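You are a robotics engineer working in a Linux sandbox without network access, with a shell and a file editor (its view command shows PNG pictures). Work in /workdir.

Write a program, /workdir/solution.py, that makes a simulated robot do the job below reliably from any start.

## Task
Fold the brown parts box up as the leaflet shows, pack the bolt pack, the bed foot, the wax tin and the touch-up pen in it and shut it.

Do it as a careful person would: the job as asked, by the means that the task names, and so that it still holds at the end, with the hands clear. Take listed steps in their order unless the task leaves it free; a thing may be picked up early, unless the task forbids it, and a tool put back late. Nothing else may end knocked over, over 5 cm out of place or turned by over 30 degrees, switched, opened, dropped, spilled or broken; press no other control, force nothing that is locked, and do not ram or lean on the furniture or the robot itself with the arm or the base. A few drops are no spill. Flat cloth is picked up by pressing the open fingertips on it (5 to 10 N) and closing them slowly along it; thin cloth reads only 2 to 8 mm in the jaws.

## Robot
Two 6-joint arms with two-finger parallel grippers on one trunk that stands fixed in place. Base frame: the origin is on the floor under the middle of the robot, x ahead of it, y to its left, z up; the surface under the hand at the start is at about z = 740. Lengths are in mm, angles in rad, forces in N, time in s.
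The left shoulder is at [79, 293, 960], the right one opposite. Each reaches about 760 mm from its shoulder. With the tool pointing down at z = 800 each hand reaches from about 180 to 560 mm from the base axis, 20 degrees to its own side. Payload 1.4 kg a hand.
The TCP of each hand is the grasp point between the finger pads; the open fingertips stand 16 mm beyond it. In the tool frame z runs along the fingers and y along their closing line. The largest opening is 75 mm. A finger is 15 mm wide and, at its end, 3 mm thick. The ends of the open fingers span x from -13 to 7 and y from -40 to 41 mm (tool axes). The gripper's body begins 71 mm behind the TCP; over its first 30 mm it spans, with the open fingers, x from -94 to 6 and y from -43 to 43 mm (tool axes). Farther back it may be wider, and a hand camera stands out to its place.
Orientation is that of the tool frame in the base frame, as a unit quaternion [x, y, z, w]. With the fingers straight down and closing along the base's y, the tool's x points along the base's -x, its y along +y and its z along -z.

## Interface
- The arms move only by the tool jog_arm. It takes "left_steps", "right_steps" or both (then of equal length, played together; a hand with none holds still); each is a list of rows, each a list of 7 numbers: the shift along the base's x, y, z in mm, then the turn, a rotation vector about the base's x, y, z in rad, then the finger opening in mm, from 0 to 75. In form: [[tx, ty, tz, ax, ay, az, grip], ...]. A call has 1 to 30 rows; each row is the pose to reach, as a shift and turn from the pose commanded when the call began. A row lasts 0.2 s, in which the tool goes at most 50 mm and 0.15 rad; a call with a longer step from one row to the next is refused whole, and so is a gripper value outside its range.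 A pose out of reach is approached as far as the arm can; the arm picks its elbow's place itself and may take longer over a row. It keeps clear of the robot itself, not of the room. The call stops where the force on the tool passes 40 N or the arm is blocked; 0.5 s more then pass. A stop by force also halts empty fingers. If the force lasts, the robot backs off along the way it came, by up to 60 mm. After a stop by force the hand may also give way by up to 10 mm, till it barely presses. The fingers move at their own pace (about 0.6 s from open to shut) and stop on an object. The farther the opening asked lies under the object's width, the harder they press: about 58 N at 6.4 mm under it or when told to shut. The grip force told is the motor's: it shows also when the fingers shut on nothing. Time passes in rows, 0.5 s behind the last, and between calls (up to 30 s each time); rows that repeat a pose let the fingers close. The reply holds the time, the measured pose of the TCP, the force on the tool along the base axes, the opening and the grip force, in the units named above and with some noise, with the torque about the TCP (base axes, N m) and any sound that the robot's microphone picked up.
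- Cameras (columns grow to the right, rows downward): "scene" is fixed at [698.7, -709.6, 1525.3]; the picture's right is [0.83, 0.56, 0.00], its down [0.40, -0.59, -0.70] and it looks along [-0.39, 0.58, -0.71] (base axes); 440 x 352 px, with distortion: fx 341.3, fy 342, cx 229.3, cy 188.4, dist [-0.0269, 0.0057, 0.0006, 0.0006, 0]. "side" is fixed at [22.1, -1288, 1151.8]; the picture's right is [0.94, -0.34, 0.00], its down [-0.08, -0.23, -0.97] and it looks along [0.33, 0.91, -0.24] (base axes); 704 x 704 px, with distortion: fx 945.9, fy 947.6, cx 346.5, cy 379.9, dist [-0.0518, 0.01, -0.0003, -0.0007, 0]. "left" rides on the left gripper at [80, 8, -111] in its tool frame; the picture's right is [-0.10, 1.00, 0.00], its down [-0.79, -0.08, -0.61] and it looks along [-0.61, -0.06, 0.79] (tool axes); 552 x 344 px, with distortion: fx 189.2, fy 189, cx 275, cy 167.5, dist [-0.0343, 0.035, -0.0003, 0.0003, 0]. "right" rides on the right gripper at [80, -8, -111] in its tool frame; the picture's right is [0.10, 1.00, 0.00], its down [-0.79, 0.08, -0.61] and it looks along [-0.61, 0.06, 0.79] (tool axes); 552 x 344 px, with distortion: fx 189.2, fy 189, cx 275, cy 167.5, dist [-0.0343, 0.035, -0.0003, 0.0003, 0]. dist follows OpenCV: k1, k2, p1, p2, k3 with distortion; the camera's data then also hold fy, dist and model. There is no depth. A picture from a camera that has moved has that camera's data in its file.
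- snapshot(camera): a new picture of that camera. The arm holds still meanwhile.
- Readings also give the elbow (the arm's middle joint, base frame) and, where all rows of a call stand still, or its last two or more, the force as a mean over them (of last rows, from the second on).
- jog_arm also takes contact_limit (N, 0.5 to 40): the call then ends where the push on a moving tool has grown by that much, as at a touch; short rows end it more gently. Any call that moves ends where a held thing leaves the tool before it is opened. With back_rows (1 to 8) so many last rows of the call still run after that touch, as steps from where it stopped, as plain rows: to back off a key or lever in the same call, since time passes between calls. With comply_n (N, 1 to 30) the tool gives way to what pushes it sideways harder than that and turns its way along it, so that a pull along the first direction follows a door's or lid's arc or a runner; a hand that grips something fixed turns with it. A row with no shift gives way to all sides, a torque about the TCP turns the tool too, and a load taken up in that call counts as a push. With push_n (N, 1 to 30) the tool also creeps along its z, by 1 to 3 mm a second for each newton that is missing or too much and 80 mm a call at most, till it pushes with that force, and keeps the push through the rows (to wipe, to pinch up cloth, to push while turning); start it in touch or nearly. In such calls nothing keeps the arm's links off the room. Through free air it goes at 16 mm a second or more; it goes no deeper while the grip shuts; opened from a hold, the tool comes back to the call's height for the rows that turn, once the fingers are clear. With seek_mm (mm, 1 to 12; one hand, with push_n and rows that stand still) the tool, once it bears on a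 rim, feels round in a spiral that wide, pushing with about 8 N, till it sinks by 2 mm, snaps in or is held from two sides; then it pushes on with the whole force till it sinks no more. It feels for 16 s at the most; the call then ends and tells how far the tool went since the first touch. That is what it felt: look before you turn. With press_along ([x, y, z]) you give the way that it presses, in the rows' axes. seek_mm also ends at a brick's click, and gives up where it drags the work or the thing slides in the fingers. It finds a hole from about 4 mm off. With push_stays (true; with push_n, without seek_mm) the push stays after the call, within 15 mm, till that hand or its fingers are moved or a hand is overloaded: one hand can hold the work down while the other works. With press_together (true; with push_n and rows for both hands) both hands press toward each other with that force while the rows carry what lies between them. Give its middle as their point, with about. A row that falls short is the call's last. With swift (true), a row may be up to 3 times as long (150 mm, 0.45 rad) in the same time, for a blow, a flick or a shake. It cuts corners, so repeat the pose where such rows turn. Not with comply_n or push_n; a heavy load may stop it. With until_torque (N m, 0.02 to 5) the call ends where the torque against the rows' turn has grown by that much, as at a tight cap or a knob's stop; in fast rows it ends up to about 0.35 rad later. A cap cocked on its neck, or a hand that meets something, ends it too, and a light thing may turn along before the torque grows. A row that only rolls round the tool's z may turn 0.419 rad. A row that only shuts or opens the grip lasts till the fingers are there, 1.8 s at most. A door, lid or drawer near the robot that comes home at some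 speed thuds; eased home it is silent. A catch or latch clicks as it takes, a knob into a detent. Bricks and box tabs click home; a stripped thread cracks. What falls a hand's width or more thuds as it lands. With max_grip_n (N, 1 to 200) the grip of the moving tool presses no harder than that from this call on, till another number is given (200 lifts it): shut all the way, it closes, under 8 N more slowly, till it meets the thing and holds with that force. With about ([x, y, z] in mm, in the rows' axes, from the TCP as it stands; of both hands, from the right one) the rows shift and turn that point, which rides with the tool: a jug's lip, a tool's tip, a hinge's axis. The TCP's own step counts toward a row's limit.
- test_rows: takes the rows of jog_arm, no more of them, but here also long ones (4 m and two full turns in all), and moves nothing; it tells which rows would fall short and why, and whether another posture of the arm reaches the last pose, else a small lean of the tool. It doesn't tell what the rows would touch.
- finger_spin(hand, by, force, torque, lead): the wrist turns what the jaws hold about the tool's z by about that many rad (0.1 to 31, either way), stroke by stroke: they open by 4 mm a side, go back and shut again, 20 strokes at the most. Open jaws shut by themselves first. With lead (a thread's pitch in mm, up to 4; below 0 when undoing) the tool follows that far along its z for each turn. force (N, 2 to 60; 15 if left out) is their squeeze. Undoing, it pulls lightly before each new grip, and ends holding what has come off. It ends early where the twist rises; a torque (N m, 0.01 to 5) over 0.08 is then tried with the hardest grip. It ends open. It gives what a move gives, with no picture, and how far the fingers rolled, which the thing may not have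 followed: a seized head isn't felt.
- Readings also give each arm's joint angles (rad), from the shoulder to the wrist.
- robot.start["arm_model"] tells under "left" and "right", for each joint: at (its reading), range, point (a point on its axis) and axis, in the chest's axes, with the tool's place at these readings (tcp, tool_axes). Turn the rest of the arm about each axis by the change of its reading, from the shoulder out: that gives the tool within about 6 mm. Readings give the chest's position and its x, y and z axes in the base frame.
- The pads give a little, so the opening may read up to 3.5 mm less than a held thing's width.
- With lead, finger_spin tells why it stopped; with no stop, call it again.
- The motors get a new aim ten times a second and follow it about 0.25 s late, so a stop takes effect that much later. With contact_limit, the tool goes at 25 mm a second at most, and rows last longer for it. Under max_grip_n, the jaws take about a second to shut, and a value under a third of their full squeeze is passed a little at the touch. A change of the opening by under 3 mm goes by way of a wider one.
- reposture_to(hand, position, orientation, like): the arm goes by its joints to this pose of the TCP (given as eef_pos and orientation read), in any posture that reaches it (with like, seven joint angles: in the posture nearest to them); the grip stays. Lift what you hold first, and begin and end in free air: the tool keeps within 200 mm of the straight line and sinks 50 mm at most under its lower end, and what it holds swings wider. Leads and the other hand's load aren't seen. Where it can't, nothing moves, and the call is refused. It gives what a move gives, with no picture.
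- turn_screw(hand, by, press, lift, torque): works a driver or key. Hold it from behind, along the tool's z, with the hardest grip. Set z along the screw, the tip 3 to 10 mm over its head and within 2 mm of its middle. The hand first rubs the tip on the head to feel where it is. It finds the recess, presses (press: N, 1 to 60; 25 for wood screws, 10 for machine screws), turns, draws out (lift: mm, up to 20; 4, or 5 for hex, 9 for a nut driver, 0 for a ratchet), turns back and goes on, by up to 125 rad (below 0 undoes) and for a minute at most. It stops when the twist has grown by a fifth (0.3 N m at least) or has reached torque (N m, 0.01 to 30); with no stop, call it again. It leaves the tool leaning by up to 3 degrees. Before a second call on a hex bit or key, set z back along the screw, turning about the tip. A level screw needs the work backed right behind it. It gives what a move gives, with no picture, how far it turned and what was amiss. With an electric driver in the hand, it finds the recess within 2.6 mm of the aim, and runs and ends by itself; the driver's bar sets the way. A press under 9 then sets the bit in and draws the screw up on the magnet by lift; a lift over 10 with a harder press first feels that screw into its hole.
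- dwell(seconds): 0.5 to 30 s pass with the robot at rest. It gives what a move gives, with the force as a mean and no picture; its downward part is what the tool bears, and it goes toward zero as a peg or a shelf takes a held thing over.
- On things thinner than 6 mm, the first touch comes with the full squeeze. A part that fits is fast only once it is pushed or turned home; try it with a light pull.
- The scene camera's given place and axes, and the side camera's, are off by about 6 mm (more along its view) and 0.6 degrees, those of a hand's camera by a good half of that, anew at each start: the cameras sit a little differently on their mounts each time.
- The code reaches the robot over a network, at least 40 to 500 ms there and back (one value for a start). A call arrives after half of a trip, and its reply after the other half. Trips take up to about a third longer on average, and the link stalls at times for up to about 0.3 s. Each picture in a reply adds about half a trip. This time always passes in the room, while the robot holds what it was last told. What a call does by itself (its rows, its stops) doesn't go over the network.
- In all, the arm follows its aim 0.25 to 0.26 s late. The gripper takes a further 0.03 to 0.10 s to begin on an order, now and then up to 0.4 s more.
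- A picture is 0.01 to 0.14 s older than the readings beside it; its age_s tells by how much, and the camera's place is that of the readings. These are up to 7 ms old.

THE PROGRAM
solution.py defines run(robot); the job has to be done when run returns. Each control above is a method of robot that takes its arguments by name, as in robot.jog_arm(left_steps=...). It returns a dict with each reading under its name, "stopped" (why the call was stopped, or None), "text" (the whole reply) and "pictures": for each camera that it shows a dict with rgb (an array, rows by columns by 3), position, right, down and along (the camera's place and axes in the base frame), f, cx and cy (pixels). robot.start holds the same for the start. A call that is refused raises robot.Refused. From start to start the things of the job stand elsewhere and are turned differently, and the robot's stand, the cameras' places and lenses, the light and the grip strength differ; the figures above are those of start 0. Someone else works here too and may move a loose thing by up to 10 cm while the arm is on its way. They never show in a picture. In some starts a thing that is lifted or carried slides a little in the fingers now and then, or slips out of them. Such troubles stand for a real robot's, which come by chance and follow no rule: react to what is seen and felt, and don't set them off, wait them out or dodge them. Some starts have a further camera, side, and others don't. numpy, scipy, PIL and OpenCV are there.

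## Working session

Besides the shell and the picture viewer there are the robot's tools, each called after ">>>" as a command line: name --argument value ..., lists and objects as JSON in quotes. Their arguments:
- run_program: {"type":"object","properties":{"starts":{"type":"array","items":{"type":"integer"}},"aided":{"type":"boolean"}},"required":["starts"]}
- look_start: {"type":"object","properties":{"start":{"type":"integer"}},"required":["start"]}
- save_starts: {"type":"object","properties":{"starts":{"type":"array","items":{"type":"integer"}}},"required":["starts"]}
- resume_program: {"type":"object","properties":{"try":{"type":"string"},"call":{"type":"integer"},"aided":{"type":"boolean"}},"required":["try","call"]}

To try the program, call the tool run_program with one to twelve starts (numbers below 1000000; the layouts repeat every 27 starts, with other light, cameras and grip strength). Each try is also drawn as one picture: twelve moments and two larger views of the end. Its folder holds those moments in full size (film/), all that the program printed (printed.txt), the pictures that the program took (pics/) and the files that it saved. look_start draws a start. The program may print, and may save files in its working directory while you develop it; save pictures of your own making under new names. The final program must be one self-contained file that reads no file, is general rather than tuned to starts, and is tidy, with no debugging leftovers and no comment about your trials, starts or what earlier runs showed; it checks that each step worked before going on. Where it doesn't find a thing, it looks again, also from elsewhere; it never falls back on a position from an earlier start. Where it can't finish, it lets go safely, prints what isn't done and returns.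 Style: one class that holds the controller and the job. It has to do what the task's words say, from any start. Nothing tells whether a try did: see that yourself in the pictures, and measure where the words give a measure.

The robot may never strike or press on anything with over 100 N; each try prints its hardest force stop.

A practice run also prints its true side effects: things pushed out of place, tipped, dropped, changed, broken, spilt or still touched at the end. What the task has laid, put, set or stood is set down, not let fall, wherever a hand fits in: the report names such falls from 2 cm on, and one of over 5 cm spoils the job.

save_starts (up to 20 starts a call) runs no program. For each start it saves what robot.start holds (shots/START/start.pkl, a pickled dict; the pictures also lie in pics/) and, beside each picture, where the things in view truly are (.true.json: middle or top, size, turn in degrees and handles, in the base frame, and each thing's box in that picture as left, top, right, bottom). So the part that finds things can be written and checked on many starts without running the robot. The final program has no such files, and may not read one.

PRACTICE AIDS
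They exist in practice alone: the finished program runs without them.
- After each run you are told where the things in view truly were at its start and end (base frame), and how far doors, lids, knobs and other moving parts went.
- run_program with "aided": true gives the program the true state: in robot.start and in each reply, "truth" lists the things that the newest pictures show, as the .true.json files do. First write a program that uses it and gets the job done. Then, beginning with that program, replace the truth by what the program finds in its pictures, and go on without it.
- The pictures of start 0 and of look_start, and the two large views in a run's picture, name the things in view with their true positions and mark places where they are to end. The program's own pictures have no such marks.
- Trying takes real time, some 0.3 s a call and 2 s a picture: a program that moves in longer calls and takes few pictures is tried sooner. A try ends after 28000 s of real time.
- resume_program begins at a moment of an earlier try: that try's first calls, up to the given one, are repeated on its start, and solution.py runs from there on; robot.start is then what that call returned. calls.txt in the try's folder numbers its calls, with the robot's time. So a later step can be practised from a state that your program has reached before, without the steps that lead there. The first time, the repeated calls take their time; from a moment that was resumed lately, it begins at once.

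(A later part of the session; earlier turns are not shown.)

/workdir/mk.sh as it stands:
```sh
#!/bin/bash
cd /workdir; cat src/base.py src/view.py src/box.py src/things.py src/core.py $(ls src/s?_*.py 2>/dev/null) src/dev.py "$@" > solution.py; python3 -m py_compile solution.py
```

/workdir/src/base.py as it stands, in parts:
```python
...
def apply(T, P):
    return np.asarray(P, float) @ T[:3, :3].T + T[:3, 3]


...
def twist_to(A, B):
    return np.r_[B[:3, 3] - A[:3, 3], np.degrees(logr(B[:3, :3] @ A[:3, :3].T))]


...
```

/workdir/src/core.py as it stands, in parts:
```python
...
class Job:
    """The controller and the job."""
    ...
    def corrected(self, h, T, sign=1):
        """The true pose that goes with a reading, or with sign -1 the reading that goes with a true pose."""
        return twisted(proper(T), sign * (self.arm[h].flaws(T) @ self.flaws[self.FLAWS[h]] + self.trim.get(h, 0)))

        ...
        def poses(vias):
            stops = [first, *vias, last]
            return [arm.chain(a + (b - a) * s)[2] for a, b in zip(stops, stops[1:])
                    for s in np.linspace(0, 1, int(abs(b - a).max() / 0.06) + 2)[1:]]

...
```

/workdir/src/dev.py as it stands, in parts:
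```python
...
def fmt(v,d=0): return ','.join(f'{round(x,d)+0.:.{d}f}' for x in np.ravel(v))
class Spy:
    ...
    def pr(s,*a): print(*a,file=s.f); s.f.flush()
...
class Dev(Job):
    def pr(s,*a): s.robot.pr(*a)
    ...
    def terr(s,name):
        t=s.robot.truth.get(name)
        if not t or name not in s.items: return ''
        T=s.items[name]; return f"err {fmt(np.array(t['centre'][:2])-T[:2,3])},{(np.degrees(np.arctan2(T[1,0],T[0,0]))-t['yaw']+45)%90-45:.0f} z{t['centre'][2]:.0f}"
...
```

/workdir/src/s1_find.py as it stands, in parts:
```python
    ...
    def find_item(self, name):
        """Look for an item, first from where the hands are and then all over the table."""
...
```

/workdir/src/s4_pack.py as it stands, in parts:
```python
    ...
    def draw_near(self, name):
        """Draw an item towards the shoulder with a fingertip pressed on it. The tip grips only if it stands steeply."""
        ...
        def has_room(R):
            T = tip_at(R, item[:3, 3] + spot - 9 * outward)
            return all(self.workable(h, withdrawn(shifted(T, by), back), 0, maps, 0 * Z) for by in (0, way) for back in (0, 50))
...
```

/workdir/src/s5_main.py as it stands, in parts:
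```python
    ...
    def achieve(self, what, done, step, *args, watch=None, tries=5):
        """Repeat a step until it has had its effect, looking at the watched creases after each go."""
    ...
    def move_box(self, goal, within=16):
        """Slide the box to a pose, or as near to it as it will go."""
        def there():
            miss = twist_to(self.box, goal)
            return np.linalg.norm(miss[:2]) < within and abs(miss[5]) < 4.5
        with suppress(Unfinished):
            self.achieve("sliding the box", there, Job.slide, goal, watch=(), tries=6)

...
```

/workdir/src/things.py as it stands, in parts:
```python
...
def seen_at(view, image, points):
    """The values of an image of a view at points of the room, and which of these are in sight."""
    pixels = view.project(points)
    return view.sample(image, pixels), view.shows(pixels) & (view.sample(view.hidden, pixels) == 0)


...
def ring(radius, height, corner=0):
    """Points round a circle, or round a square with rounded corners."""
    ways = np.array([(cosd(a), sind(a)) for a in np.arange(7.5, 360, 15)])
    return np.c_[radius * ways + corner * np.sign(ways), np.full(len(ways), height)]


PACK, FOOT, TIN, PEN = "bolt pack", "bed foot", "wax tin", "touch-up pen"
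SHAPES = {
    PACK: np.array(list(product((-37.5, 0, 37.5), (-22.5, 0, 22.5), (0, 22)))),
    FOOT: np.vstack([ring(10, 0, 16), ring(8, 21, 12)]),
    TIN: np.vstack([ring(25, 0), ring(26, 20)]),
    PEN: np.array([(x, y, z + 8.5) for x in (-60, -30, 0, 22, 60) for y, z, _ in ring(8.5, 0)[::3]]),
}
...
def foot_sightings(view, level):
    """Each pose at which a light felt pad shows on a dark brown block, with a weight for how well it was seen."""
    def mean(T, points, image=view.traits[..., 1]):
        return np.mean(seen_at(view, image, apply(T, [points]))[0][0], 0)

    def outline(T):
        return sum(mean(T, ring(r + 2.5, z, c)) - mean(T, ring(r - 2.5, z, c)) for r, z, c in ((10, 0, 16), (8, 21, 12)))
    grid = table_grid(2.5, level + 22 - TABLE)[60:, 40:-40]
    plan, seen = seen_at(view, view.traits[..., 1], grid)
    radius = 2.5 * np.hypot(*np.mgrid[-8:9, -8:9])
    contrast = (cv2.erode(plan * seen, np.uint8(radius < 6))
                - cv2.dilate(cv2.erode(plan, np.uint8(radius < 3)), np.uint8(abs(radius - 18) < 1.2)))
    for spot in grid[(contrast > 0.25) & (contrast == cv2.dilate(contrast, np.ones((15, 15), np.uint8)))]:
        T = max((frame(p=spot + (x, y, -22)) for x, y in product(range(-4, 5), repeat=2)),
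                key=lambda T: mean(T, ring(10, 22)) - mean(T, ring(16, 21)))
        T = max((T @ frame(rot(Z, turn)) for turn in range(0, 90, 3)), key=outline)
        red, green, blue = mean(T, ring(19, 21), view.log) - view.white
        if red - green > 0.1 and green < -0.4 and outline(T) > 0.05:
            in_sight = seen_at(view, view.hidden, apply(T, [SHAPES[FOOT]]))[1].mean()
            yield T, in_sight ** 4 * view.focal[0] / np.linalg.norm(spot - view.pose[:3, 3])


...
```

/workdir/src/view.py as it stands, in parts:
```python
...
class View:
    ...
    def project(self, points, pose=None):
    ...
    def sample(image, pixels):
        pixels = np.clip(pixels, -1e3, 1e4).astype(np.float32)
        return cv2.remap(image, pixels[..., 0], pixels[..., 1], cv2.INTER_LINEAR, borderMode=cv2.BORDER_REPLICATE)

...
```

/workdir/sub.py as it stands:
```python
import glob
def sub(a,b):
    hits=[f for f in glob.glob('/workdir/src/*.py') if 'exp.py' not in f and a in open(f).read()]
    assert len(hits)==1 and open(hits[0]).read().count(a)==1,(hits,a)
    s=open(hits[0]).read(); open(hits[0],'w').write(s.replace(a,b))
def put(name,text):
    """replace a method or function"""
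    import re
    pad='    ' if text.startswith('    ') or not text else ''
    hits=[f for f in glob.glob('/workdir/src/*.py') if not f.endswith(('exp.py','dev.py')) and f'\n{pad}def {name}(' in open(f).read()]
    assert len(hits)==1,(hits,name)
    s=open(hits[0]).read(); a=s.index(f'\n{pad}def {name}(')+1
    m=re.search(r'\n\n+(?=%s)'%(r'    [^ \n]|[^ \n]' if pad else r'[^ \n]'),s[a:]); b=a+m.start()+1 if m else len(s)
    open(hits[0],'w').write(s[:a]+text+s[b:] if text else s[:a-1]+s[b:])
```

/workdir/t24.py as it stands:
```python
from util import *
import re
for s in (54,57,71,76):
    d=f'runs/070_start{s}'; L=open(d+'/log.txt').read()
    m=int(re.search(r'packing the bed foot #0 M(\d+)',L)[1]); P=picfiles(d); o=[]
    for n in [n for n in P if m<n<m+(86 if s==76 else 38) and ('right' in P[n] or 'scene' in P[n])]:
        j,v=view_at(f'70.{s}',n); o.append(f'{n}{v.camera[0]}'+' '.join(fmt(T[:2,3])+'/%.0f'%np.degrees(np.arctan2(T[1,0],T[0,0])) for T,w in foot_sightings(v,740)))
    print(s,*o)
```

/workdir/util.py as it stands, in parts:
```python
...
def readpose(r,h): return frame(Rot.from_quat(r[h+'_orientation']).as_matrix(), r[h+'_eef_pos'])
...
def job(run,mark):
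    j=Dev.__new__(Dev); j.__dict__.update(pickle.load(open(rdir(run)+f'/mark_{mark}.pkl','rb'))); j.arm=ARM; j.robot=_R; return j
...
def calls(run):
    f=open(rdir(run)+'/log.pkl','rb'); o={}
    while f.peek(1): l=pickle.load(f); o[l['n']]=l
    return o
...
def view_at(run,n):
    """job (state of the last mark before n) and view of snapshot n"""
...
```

```bash
cd /workdir && cat > e.py <<'E'
from sub import *
sub("spot - 9 * outward","spot - 5 * outward")
sub('''    plan, seen = seen_at(view, view.traits[..., 1], grid)
''','''    felt = view.log @ np.float32([0, 1.6, -0.6])
    plan, seen = seen_at(view, felt, grid)
''')
sub("(contrast > 0.25)","(contrast > 0.17)")
sub("key=lambda T: mean(T, ring(10, 22)) - mean(T, ring(16, 21)))","key=lambda T: mean(T, ring(10, 22), felt) - mean(T, ring(16, 21), felt))")
E
python3 e.py; cat > t29.py <<'E'
from util import *
for run,n in (('73.107',41),('73.107',55),('73.107',73),('73.74',41),('73.74',55),('73.74',69),('75.10',34)):
  try:
    j,v=view_at(run,n); t=time.time()
    print(run,n,v.camera,[(fmt(twist_to(j.items[FOOT],T)[[0,1,5]]),round(w,2)) for T,w in foot_sightings(v,740)],round(time.time()-t,1))
  except KeyError: pass
E
python3 t29.py; python3 t23.py; python3 t24.py | cut -c1-300; grep -B1 -A1 'has moved' runs/075_start10/log.txt
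```

```text
73.107 41 right [('0,-4,3', 1.06)] 0.1
73.107 55 right [('0,-2,-3', 1.07)] 0.1
73.107 73 right [('1,-3,3', 1.08)] 0.1
73.74 41 right [('0,0,-90', 1.01)] 0.1
73.74 55 right [('-4,1,-6', 1.12)] 0.1
73.74 69 right [('-6,10,27', 1.12)] 0.1
false 4 left 580,-242 636,-308 0.22
false 9 scene 160,-18 442,-299 0.27
false 10 left 819,-516 763,-470 0.04
false 11 side 146,752 450,-399 0.47
false 13 left 262,246 401,-446 0.48
false 13 left 375,-502 401,-446 0.28
false 13 left 376,-503 401,-446 0.28
false 15 left 410,-410 448,-510 0.31
false 18 left 502,-434 546,-393 0.27
scene740 26 26 [ 0.  0.  0.  0.  0.  0.  1.  1.  1.  1.  1.  1.  1.  1.  2.  2.  2.  2.  2.  3.  3.  3.  4.  4.  8. 11.]
right740 21 21 [ 0.  0.  0.  1.  1.  1.  1.  1.  1.  1.  1.  2.  2.  2.  3.  3.  3.  4.  5.  5. 10.]
side740 25 25 [0. 0. 0. 0. 0. 1. 1. 1. 1. 2. 2. 2. 2. 2. 2. 2. 3. 3. 3. 4. 4. 5. 5. 6. 8.]
left740 12 6 [ 1.  1.  1.  3.  3. 14.]
scene743 1 1 [4.]
side743 3 0 []
left743 3 1 [2.]
right743 3 3 [35. 36. 38.]
54 918s420,-474/72 921r 922s420,-474/72 925r 928r412,-476/75 948s350,-38/84 951r349,-42/3 953r 954s350,-39/84
57 793s 796r 797s 800r 802r512,-460/45 819s348,-60/84 822r352,-64/27 824r 825s348,-60/0 828r 829s348,-60/0
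71 823s481,-458/0 826r 827s481,-458/0 830r 833r480,-462/0 852s354,-46/33 855r356,-50/39 857r 858s354,-46/33
76 801s368,-456/51 368,-456/51 368,-456/48 804r 805s368,-456/48 808r 811r360,-459/45 812s 815r360,-459/45 816s 819r360,-459/45 821r 822s368,-456/51 368,-456/48 825r361,-458/45 360,-458/45 826s 829r360,-458/45 830s 833r360,-458/45 835r360,-458/45 836s 839r360,-458/45 840s 843r360,-458/45 845r 846s368
close bed foot 8,0,-42 err -3,4,-38 z751
F the bed foot has moved
close bed foot 0,-2,-6 err -3,6,-44 z751
```

```bash
cd /workdir && cat > e.py <<'E'
from sub import *
sub('''    def mean(T, points, image=view.traits[..., 1]):''','''    def mean(T, points, image):''')
sub('''        return sum(mean(T, ring(r + 2.5, z, c)) - mean(T, ring(r - 2.5, z, c)) for r, z, c in ((10, 0, 16), (8, 21, 12)))
''','''        hull = cv2.convexHull(np.float32(view.project(apply(T, SHAPES[FOOT]))))[:, 0]
        rim = np.linspace(hull, np.roll(hull, 1, 0), 7) - hull.mean(0)
        inside, outside = (view.sample(view.traits[..., 1], hull.mean(0) + scale * rim) for scale in (0.91, 1.09))
        return np.average(np.minimum(outside - inside, 0.4).mean(0), weights=np.linalg.norm(rim[0] - rim[-1], axis=1) + 0.01)
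''')
sub("outline(T) > 0.05","outline(T) > 0.08")
E
python3 e.py; sed -i "s/('75.10',34)/('75.10',35),('75.10',36),('75.10',38),('75.10',39)/" t29.py; python3 t29.py; python3 t23.py; python3 t24.py | cut -c1-200
```

```text
73.107 41 right [('0,-4,0', 1.06)] 0.1
73.107 55 right [('0,-2,0', 1.07)] 0.0
73.107 73 right [('1,-3,-84', 1.08)] 0.0
73.74 41 right [('0,0,-90', 1.01)] 0.0
73.74 55 right [('-4,1,-3', 1.12)] 0.0
73.74 69 right [('-6,10,6', 1.12)] 0.0
false 4 left 580,-242 636,-308 0.22
false 10 left 819,-516 763,-470 0.05
false 11 side 146,752 450,-399 0.47
false 13 left 262,246 401,-446 0.48
false 13 left 375,-502 401,-446 0.24
false 13 left 376,-503 401,-446 0.2
false 15 left 410,-410 448,-510 0.31
false 18 left 502,-434 546,-393 0.27
scene740 26 26 [0. 0. 0. 1. 1. 1. 1. 2. 2. 2. 2. 2. 2. 2. 2. 2. 2. 2. 3. 3. 3. 3. 3. 4. 4. 6.]
right740 21 21 [ 0.  1.  1.  1.  1.  1.  1.  1.  2.  2.  2.  2.  2.  3.  3.  3.  3.  4.  6.  8. 10.]
side740 25 25 [0. 0. 1. 2. 2. 2. 2. 2. 2. 2. 3. 3. 3. 3. 4. 4. 5. 5. 5. 5. 6. 6. 8. 8. 9.]
left740 12 6 [0. 1. 1. 2. 2. 3.]
scene743 1 1 [4.]
side743 3 0 []
left743 3 2 [11. 41.]
right743 3 3 [0. 1. 1.]
54 918s420,-474/75 921r 922s420,-474/75 925r 928r412,-476/78 948s350,-38/87 951r349,-42/3 953r 954s350,-39/87
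57 793s 796r 797s 800r 802r512,-460/36 819s348,-60/78 822r352,-64/9 824r 825s348,-60/87 828r 829s348,-60/87
71 823s481,-458/81 826r 827s481,-458/81 830r 833r480,-462/87 852s354,-46/0 855r356,-50/0 857r 858s354,-46/0
76 801s368,-456/48 368,-456/54 368,-456/48 804r 805s368,-456/48 808r 811r360,-459/48 812s 815r360,-459/39 816s 819r360,-459/51 821r 822s368,-456/48 368,-456/48 825r361,-458/51 360,-458/51 826s 829r360
```

```bash
cd /workdir
cat > x.py <<'E'
STOP=2
def prepare(self):
    Job.prepare(self)
    self.move_box(self.poses['side+'])
    for name in SHAPES:
        def far(): return np.linalg.norm(abs(self.items[name][:2,3]) - (80,300))<600
        def step(self): self.draw_near(name); self.find_item(name); self.pr('item',name,fmt(self.items[name][:2,3]),self.terr(name))
        self.achieve('drawing',far,step,tries=4)
Dev.prepare=prepare
E
./mk.sh x.py
```

```text
(no output)
```

>>> run_program --starts '[89,64,23,55]' --aided true

```text
start 89: the program ran to its end; ended at 195 s after 112 calls; force stops 0; side effects: none; picture: runs/076_start89/film.png
truly, at the start (base frame, mm): brown parts box middle [503.0, -5.0, 741.0], turned 27.0 degrees; bolt pack middle [776.0, -351.0, 751.0], turned 103.0 degrees; brown parts box inside top [503.0, -4.0, 743.0], turned 27.0 degrees; bed foot middle [409.0, -373.0, 751.0], turned 28.0 degrees; wax tin middle [696.0, 442.0, 750.0], turned -170.0 degrees; touch-up pen middle [588.0, 345.0, 749.0], turned 97.0 degrees; brown parts box left side middle [399.0, -58.0, 741.0], turned to 0.0 degrees (shut 90.0, open 0.0); brown parts box left front ear middle [455.0, -168.0, 741.0], turned to -0.0 degrees (shut 90.0, open 0.0); brown parts box left back ear middle [344.0, 50.0, 741.0], turned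 to 0.0 degrees (shut 90.0, open 0.0); brown parts box lid flap middle [344.0, 308.0, 741.0], turned to 0.0 degrees (shut 90.0, open 0.0); brown parts box front wall middle [559.0, -114.0, 741.0], turned to -0.0 degrees (shut 90.0, open 0.0); brown parts box wall top middle [572.0, -140.0, 741.0], turned to -0.0 degrees (shut 90.0, open 0.0); brown parts box back wall middle [448.0, 104.0, 741.0], turned to -0.0 degrees (shut 90.0, open 0.0); brown parts box inner wall middle [585.0, -165.0, 741.0], turned to -0.0 degrees (shut 90.0, open 0.0); brown parts box left lid wing middle [298.0, 163.0, 741.0], turned to 0.0 degrees (shut 90.0, open 0.0); brown parts box right lid wing middle [489.0, 260.0, 741.0], turned to 0.0 degrees (shut 90.0, open 0.0)
truly, at the end (base frame, mm): brown parts box middle [422.0, -90.0, 742.0], turned 16.0 degrees; bolt pack middle [569.0, -395.0, 751.0], turned 104.0 degrees; brown parts box inside top [421.0, -89.0, 743.0], turned 16.0 degrees; bed foot middle [429.0, -460.0, 751.0], turned -2.0 degrees; wax tin middle [548.0, 453.0, 750.0], turned -170.0 degrees; touch-up pen middle [588.0, 345.0, 749.0], turned 97.0 degrees; brown parts box inner wall middle [472.0, -263.0, 742.0], turned to 0.0 degrees (shut 90.0, open 0.0); brown parts box wall top middle [464.0, -235.0, 742.0], turned to 0.0 degrees (shut 90.0, open 0.0); brown parts box front wall middle [456.0, -208.0, 742.0], turned to 0.0 degrees (shut 90.0, open 0.0); brown parts box right front ear middle [569.0, -175.0, 742.0], turned to 0.1 degrees (shut 90.0, open 0.0); brown parts box left front ear middle [344.0, -241.0, 742.0], turned to 0.0 degrees (shut 90.0, open 0.0); brown parts box right lid wing middle [456.0, 173.0, 742.0], turned to 0.2 degrees (shut 90.0,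 open 0.0); brown parts box lid flap middle [323.0, 247.0, 742.0], turned to 0.3 degrees (shut 90.0, open 0.0); brown parts box right side middle [534.0, -57.0, 742.0], turned to 0.2 degrees (shut 90.0, open 0.0); brown parts box left side middle [309.0, -123.0, 742.0], turned to 0.1 degrees (shut 90.0, open 0.0); brown parts box lid middle [354.0, 139.0, 741.0], turned to 0.0 degrees (shut 90.0, open 0.0)
truly, parts that move: brown parts box left side turns from 90 (shut) to 0 (open) degrees: 0 at the start, 0 to 0.1 on the way, 0.1 at the end; brown parts box left front ear turns from 90 (shut) to 0 (open) degrees: -0 at the start, -0 to -0 on the way, 0 at the end; brown parts box left back ear turns from 90 (shut) to 0 (open) degrees: 0 at the start, 0 to 0.1 on the way, 0.1 at the end; brown parts box lid flap turns from 90 (shut) to 0 (open) degrees: 0 at the start, 0 to 0.3 on the way, 0.3 at the end; brown parts box front wall turns from 90 (shut) to 0 (open) degrees: -0 at the start, -0 to -0 on the way, 0 at the end; brown parts box wall top turns from 90 (shut) to 0 (open) degrees: -0 at the start, -0 to -0 on the way, 0 at the end; brown parts box back wall turns from 90 (shut) to 0 (open) degrees: -0 at the start, -0 to -0 on the way, -0 at the end; brown parts box inner wall turns from 90 (shut) to 0 (open) degrees: -0 at the start, -0 to -0 on the way, 0 at the end

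start 64: the program ran to its end; ended at 174 s after 115 calls; force stops 0; side effects: none; picture: runs/076_start64/film.png
truly, at the start (base frame, mm): brown parts box middle [478.0, -180.0, 741.0], turned -8.0 degrees; bolt pack middle [397.0, -425.0, 751.0], turned 130.0 degrees; brown parts box inside top [479.0, -178.0, 743.0], turned -8.0 degrees; bed foot middle [763.0, -470.0, 751.0], turned -43.0 degrees; wax tin middle [545.0, 379.0, 750.0], turned -124.0 degrees; touch-up pen middle [516.0, 283.0, 749.0], turned 73.0 degrees; brown parts box inner wall middle [453.0, -358.0, 741.0], turned to 0.0 degrees (shut 90.0, open 0.0); brown parts box left front ear middle [345.0, -285.0, 741.0], turned to -0.0 degrees (shut 90.0, open 0.0); brown parts box wall top middle [457.0, -330.0, 741.0], turned to -0.0 degrees (shut 90.0, open 0.0); brown parts box front wall middle [461.0, -301.0, 741.0], turned to -0.0 degrees (shut 90.0, open 0.0); brown parts box lid flap middle [528.0, 168.0, 741.0], turned to 0.0 degrees (shut 90.0, open 0.0); brown parts box left lid wing middle [406.0, 75.0, 741.0], turned to 0.0 degrees (shut 90.0, open 0.0); brown parts box right front ear middle [577.0, -318.0, 741.0], turned to -0.0 degrees (shut 90.0, open 0.0)
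truly, at the end (base frame, mm): brown parts box middle [420.0, -89.0, 741.0], turned 12.0 degrees; bolt pack middle [458.0, -460.0, 751.0], turned -180.0 degrees; brown parts box inside top [419.0, -87.0, 743.0], turned 12.0 degrees; bed foot middle [587.0, -364.0, 751.0], turned -43.0 degrees; wax tin middle [545.0, 379.0, 750.0], turned -124.0 degrees; touch-up pen middle [608.0, 287.0, 749.0], turned 180.0 degrees; brown parts box lid middle [369.0, 145.0, 741.0], turned to 0.0 degrees (shut 90.0, open 0.0); brown parts box left lid wing middle [263.0, 125.0, 742.0], turned to 0.3 degrees (shut 90.0, open 0.0); brown parts box lid flap middle [345.0, 255.0, 742.0], turned to 0.5 degrees (shut 90.0, open 0.0); brown parts box inner wall middle [458.0, -264.0, 742.0], turned to 0.0 degrees (shut 90.0, open 0.0); brown parts box right lid wing middle [473.0, 171.0, 742.0], turned to 0.2 degrees (shut 90.0, open 0.0); brown parts box back wall middle [394.0, 31.0, 741.0], turned to -0.0 degrees (shut 90.0, open 0.0); brown parts box wall top middle [452.0, -237.0, 742.0], turned to 0.0 degrees (shut 90.0, open 0.0); brown parts box left back ear middle [279.0, 5.0, 742.0], turned to 0.2 degrees (shut 90.0, open 0.0); brown parts box front wall middle [446.0, -208.0, 742.0], turned to 0.0 degrees (shut 90.0, open 0.0); brown parts box right front ear middle [560.0, -184.0, 742.0], turned to 0.0 degrees (shut 90.0, open 0.0)
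truly, parts that move: brown parts box inner wall turns from 90 (shut) to 0 (open) degrees: 0 at the start, 0 to 0 on the way, 0 at the end; brown parts box left front ear turns from 90 (shut) to 0 (open) degrees: -0 at the start, -0 to -0 on the way, 0 at the end; brown parts box wall top turns from 90 (shut) to 0 (open) degrees: -0 at the start, -0 to -0 on the way, 0 at the end; brown parts box front wall turns from 90 (shut) to 0 (open) degrees: -0 at the start, -0 to -0 on the way, 0 at the end; brown parts box lid flap turns from 90 (shut) to 0 (open) degrees: 0 at the start, 0 to 0.5 on the way, 0.5 at the end; brown parts box left lid wing turns from 90 (shut) to 0 (open) degrees: 0 at the start, 0 to 0.3 on the way, 0.3 at the end; brown parts box right front ear turns from 90 (shut) to 0 (open) degrees: -0 at the start, -0 to -0 on the way, 0 at the end; brown parts box lid turns from 90 (shut) to 0 (open) degrees: 0 at the start, 0 to 0 on the way, 0 at the end

start 23: the program ran to its end; ended at 228 s after 155 calls; force stops 0; side effects: none; picture: runs/076_start23/film.png
truly, at the start (base frame, mm): brown parts box middle [507.0, -58.0, 741.0], turned 2.0 degrees; bolt pack middle [514.0, -434.0, 751.0], turned -30.0 degrees; brown parts box inside top [506.0, -56.0, 743.0], turned 2.0 degrees; bed foot middle [378.0, -322.0, 751.0], turned 94.0 degrees; wax tin middle [778.0, 403.0, 750.0], turned -121.0 degrees; touch-up pen middle [455.0, 452.0, 749.0], turned 62.0 degrees; brown parts box left front ear middle [395.0, -185.0, 741.0], turned to -0.0 degrees (shut 90.0, open 0.0); brown parts box left side middle [389.0, -63.0, 741.0], turned to 0.0 degrees (shut 90.0, open 0.0); brown parts box front wall middle [512.0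, -180.0, 741.0], turned to -0.0 degrees (shut 90.0, open 0.0); brown parts box left back ear middle [384.0, 59.0, 741.0], turned to 0.0 degrees (shut 90.0, open 0.0); brown parts box wall top middle [513.0, -209.0, 741.0], turned to -0.0 degrees (shut 90.0, open 0.0); brown parts box inner wall middle [514.0, -237.0, 741.0], turned to 0.0 degrees (shut 90.0, open 0.0); brown parts box lid flap middle [492.0, 293.0, 741.0], turned to 0.0 degrees (shut 90.0, open 0.0); brown parts box back wall middle [501.0, 64.0, 741.0], turned to -0.0 degrees (shut 90.0, open 0.0); brown parts box left lid wing middle [389.0, 180.0, 741.0], turned to 0.0 degrees (shut 90.0, open 0.0); brown parts box right front ear middle [629.0, -175.0, 741.0], turned to -0.0 degrees (shut 90.0, open 0.0)
truly, at the end (base frame, mm): brown parts box middle [412.0, -86.0, 741.0], turned 13.0 degrees; bolt pack middle [450.0, -455.0, 751.0], turned -90.0 degrees; brown parts box inside top [411.0, -84.0, 743.0], turned 13.0 degrees; bed foot middle [360.0, -457.0, 751.0], turned 90.0 degrees; wax tin middle [760.0, 397.0, 750.0], turned -120.0 degrees; touch-up pen middle [455.0, 452.0, 749.0], turned 62.0 degrees; brown parts box front wall middle [438.0, -205.0, 742.0], turned to 0.0 degrees (shut 90.0, open 0.0); brown parts box left front ear middle [324.0, -231.0, 742.0], turned to 0.1 degrees (shut 90.0, open 0.0); brown parts box wall top middle [445.0, -233.0, 742.0], turned to 0.0 degrees (shut 90.0, open 0.0); brown parts box left side middle [297.0, -111.0, 742.0], turned to 0.1 degrees (shut 90.0, open 0.0); brown parts box inner wall middle [451.0, -261.0, 742.0], turned to 0.0 degrees (shut 90.0, open 0.0); brown parts box right front ear middle [553.0, -179.0, 742.0], turned to 0.1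 degrees (shut 90.0, open 0.0); brown parts box right side middle [526.0, -60.0, 742.0], turned to 0.2 degrees (shut 90.0, open 0.0); brown parts box back wall middle [385.0, 34.0, 741.0], turned to 0.0 degrees (shut 90.0, open 0.0); brown parts box left back ear middle [271.0, 8.0, 742.0], turned to 0.2 degrees (shut 90.0, open 0.0); brown parts box right back ear middle [499.0, 59.0, 742.0], turned to 0.2 degrees (shut 90.0, open 0.0)
truly, parts that move: brown parts box left front ear turns from 90 (shut) to 0 (open) degrees: -0 at the start, -0 to 0.1 on the way, 0.1 at the end; brown parts box left side turns from 90 (shut) to 0 (open) degrees: 0 at the start, 0 to 0.1 on the way, 0.1 at the end; brown parts box front wall turns from 90 (shut) to 0 (open) degrees: -0 at the start, -0 to 0.1 on the way, 0 at the end; brown parts box left back ear turns from 90 (shut) to 0 (open) degrees: 0 at the start, 0 to 0.2 on the way, 0.2 at the end; brown parts box wall top turns from 90 (shut) to 0 (open) degrees: -0 at the start, -0 to -0 on the way, 0 at the end; brown parts box inner wall turns from 90 (shut) to 0 (open) degrees: 0 at the start, 0 to 0 on the way, 0 at the end; brown parts box lid flap turns from 90 (shut) to 0 (open) degrees: 0 at the start, 0 to 0.3 on the way, 0.3 at the end; brown parts box back wall turns from 90 (shut) to 0 (open) degrees: -0 at the start, -0 to -0 on the way, 0 at the end

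start 55: the program ran to its end; ended at 281 s after 162 calls; force stops 0; side effects: none; picture: runs/076_start55/film.png
truly, at the start (base frame, mm): brown parts box middle [531.0, -17.0, 741.0], turned 28.0 degrees; bolt pack middle [497.0, -391.0, 751.0], turned -147.0 degrees; brown parts box inside top [531.0, -15.0, 743.0], turned 28.0 degrees; bed foot middle [743.0, -221.0, 751.0], turned -111.0 degrees; wax tin middle [528.0, 456.0, 750.0], turned 70.0 degrees; touch-up pen middle [390.0, 360.0, 749.0], turned 94.0 degrees; brown parts box left lid wing middle [323.0, 148.0, 741.0], turned to 0.0 degrees (shut 90.0, open 0.0); brown parts box lid middle [420.0, 195.0, 741.0], turned to 0.0 degrees (shut 90.0, open 0.0); brown parts box lid flap middle [367.0, 294.0, 741.0], turned to 0.0 degrees (shut 90.0, open 0.0); brown parts box left back ear middle [371.0, 36.0, 741.0], turned to 0.0 degrees (shut 90.0, open 0.0); brown parts box back wall middle [474.0, 91.0, 741.0], turned to -0.0 degrees (shut 90.0, open 0.0); brown parts box right lid wing middle [513.0, 248.0, 741.0], turned to 0.0 degrees (shut 90.0, open 0.0); brown parts box right back ear middle [578.0, 145.0, 741.0], turned to 0.0 degrees (shut 90.0, open 0.0); brown parts box left side middle [428.0, -72.0, 741.0], turned to 0.0 degrees (shut 90.0, open 0.0); brown parts box right side middle [635.0, 38.0, 741.0], turned to 0.0 degrees (shut 90.0, open 0.0); brown parts box left front ear middle [485.0, -180.0, 741.0], turned to -0.0 degrees (shut 90.0, open 0.0)
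truly, at the end (base frame, mm): brown parts box middle [421.0, -91.0, 742.0], turned 16.0 degrees; bolt pack middle [482.0, -455.0, 751.0], turned -90.0 degrees; brown parts box inside top [420.0, -89.0, 743.0], turned 16.0 degrees; bed foot middle [630.0, -381.0, 751.0], turned -112.0 degrees; wax tin middle [528.0, 456.0, 750.0], turned 70.0 degrees; touch-up pen middle [395.0, 440.0, 749.0], turned 90.0 degrees; brown parts box lid middle [356.0, 139.0, 741.0], turned to 0.0 degrees (shut 90.0, open 0.0); brown parts box left lid wing middle [252.0, 113.0, 742.0], turned to 0.3 degrees (shut 90.0, open 0.0); brown parts box lid flap middle [325.0, 247.0, 742.0], turned to 0.2 degrees (shut 90.0, open 0.0); brown parts box right lid wing middle [458.0, 172.0, 742.0], turned to 0.1 degrees (shut 90.0, open 0.0); brown parts box back wall middle [388.0, 27.0, 741.0], turned to -0.0 degrees (shut 90.0, open 0.0); brown parts box left back ear middle [275.0, -6.0, 742.0], turned to 0.0 degrees (shut 90.0, open 0.0); brown parts box inner wall middle [470.0, -264.0, 742.0], turned to -0.0 degrees (shut 90.0, open 0.0); brown parts box right back ear middle [500.0, 58.0, 742.0], turned to 0.2 degrees (shut 90.0, open 0.0); brown parts box wall top middle [462.0, -237.0, 742.0], turned to 0.0 degrees (shut 90.0, open 0.0); brown parts box right front ear middle [567.0, -177.0, 742.0], turned to 0.1 degrees (shut 90.0, open 0.0)
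truly, parts that move: brown parts box left lid wing turns from 90 (shut) to 0 (open) degrees: 0 at the start, 0 to 0.3 on the way, 0.3 at the end; brown parts box lid turns from 90 (shut) to 0 (open) degrees: 0 at the start, 0 to 0 on the way, 0 at the end; brown parts box lid flap turns from 90 (shut) to 0 (open) degrees: 0 at the start, 0 to 0.3 on the way, 0.2 at the end; brown parts box left back ear turns from 90 (shut) to 0 (open) degrees: 0 at the start, 0 to 0 on the way, 0 at the end; brown parts box back wall turns from 90 (shut) to 0 (open) degrees: -0 at the start, -0 to -0 on the way, -0 at the end; brown parts box right lid wing turns from 90 (shut) to 0 (open) degrees: 0 at the start, 0 to 0.1 on the way, 0.1 at the end; brown parts box right back ear turns from 90 (shut) to 0 (open) degrees: 0 at the start, 0 to 0.2 on the way, 0.2 at the end; brown parts box left side turns from 90 (shut) to 0 (open) degrees: 0 at the start, 0 to 0.1 on the way, 0.1 at the end
```

```bash
cd /workdir && for s in 89 64 23 55; do echo $s; grep -A30 -m1 sliding runs/076_start$s/log.txt | grep -v '^con\|^stance\|== sl' | cut -c1-110; done
```

```text
89
74 obs 0.87 box 425,-88,18 mv 20,2,3 err 4,1,0,0
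89 obs 0.87 box 418,-91,17 mv 13,-1,2 err 3,0,0,0
== drawing #0 M85 t=146 real=146 cpu=19
draw bolt pack (50, -216.0, -43.0) 694
close bolt pack 2,-12,-1 err 2,7,-1 z751
item bolt pack 562,-396 err 7,1,0 z751
== drawing #0 M97 t=172 real=165 cpu=19
draw wax tin (56, -153.0, 6.0) 623
close wax tin 6,9,0 err 2,-5,27 z750
item wax tin 542,455 err 6,-2,-19 z750
== END #0 M108 t=194 real=179 cpu=19
64
104 obs 0.84 box 412,-90,12 mv 7,0,-3 err 8,1,-1,0
== drawing #0 M100 t=150 real=150 cpu=20
draw bed foot (50, -192.0, 107.0) 698
close bed foot 6,0,3 err 0,1,1 z751
item bed foot 580,-362 err 6,-2,-2 z751
== END #0 M111 t=173 real=168 cpu=20
23
102 obs 0.85 box 414,-87,13 mv 9,3,-2 err -2,1,-1,0
== drawing #0 M98 t=139 real=148 cpu=21
draw wax tin (48, -218.0, -29.0) 700
close wax tin 6,18,0 err -2,-8,30 z750
  !! 107 ['left OOR: row 4 (row 4: the arm is stretched; short by 5.0 mm and 0.0 rad)']
  !! 109 ['left OOR: row 1 (row 1: the arm is stretched; short by 3.0 mm and 0.0 rad)']
  !! 110 ['left OOR: row 7 (row 7: the arm is stretched; short by 6.0 mm and 0.017 rad)']
drawing: a move was refused: row 1 steps farther than a row can; nothing moved
116 obs 0.88 box 415,-87,13 mv 1,0,0 err -3,2,-1,0
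== drawing #1 M112 t=157 real=161 cpu=22
draw wax tin (46, -217.0, -35.0) 709
close wax tin -31,-12,0 err -1,-4,29 z750
item wax tin 745,396 err 5,0,-30 z750
== drawing #2 M123 t=174 real=172 cpu=22
draw wax tin (56, -186.0, -80.0) 672
close wax tin 7,2,0 err -2,-2,-30 z750
item wax tin 754,384 err 2,12,0 z750
== drawing #3 M136 t=204 real=191 cpu=22
draw wax tin (54, -207.0, -26.0) 679
close wax tin 5,21,0 err -3,-8,0 z750
  !! 147 ['left OOR: row 8 (row 8: the arm is stretched; short by 6.0 mm and 0.017 rad)']
drawing: a move was refused: row 1 steps farther than a row can; nothing moved
153 obs 0.88 box 415,-87,13 mv 0,0,0 err -3,1,-1,0
GAVE UP Unfinished('drawing')
55
101 obs 0.89 box 432,-86,19 mv 27,4,4 err 5,-1,0,-1
116 obs 0.89 box 427,-91,18 mv 22,-1,3 err 4,-1,0,0
133 obs 0.89 box 422,-90,17 mv 17,0,2 err 3,-1,0,-1
150 obs 0.89 box 418,-90,16 mv 13,0,1 err 3,-1,0,-1
== drawing #0 M146 t=248 real=229 cpu=25
draw bed foot (56, -121.0, -158.0) 669
close bed foot 6,-10,-3 err -6,2,-3 z751
item bed foot 632,-379 err -2,-2,-2 z751
== END #0 M158 t=278 real=248 cpu=25
```

```bash
cd /workdir && cat > t28.py <<'E'
from util import *
run='76.23'; C=calls(run); j=job(run,98); j.trim={}
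for n in [*range(107,113),*range(127,134)]:
    c=C[n]
    if c['name']=='jog_arm':
        r=c['r']; t=[t['centre'] for t in r['truth'] if t['name']==TIN]
        print(n,len(c['kw']['left_steps']),fmt(c['kw']['left_steps'][-1][:3]),'tip',fmt(apply(j.corrected('left',readpose(r,'left')),(0,0,16))),'F',fmt(r['left_wrist_force']),'tin',t and fmt(t[0]),[l[-110:] for l in r['text'].split('\n') if 'reach' in l and n==110])
E
python3 t28.py
```

```text
107 4 23,12,-16 tip 765,406,779 F -3,-1,1 tin 778,403,750 []
108 2 2,3,-4 tip 764,410,774 F -3,-1,1 tin 778,403,750 []
109 2 3,0,0 tip 764,410,774 F -1,0,0 tin 778,403,750 []
110 30 -156,-20,-55 tip 761,409,762 F -2,0,5 tin 779,404,750 ['of reach, approached as far as the arm can: row 7 (row 7: the arm is stretched; short by 6.0 mm and 0.017 rad)']
111 2 0,0,0 tip 761,409,763 F -1,-2,3 tin 779,404,750 []
112 6 -32,-17,56 tip 714,391,786 F 6,1,-1 tin 748,395,750 []
128 30 76,20,-25 tip 561,362,746 F -4,-2,1 tin 750,396,750 []
129 30 118,38,30 tip 680,401,775 F -6,-1,1 tin 750,396,750 []
130 3 12,-3,4 tip 692,397,781 F 7,0,-2 tin 750,396,750 []
132 3 15,0,-12 tip 706,397,766 F -4,1,0 tin 750,396,750 []
133 4 21,-5,-19 tip 728,394,751 F -6,0,1 tin 756,396,750 []
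```

```bash
cd /workdir && cat > t28.py <<'E'
from util import *
C=calls('76.23'); print([(n,fmt(C[n]['r']['right_eef_pos'])) for n in range(105,113) if C[n]['name']=='jog_arm'])
C=calls('73.64'); last=0
for n in range(709,896):
    if C[n]['name']=='jog_arm':
        p=np.array(C[n]['r']['left_eef_pos'])
        if abs(p-last).max()>9: print(n,fmt(C[n]['kw']['left_steps'][-1][:3]),fmt(p),end=' | '); last=p
E
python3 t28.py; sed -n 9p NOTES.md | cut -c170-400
```

```text
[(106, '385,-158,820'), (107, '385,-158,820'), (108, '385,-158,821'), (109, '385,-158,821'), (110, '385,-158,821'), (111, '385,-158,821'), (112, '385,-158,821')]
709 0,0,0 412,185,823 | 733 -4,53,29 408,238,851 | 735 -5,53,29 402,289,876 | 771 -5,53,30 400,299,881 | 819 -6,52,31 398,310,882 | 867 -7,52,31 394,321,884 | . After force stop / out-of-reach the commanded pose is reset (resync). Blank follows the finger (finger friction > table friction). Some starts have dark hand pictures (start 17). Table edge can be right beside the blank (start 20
```

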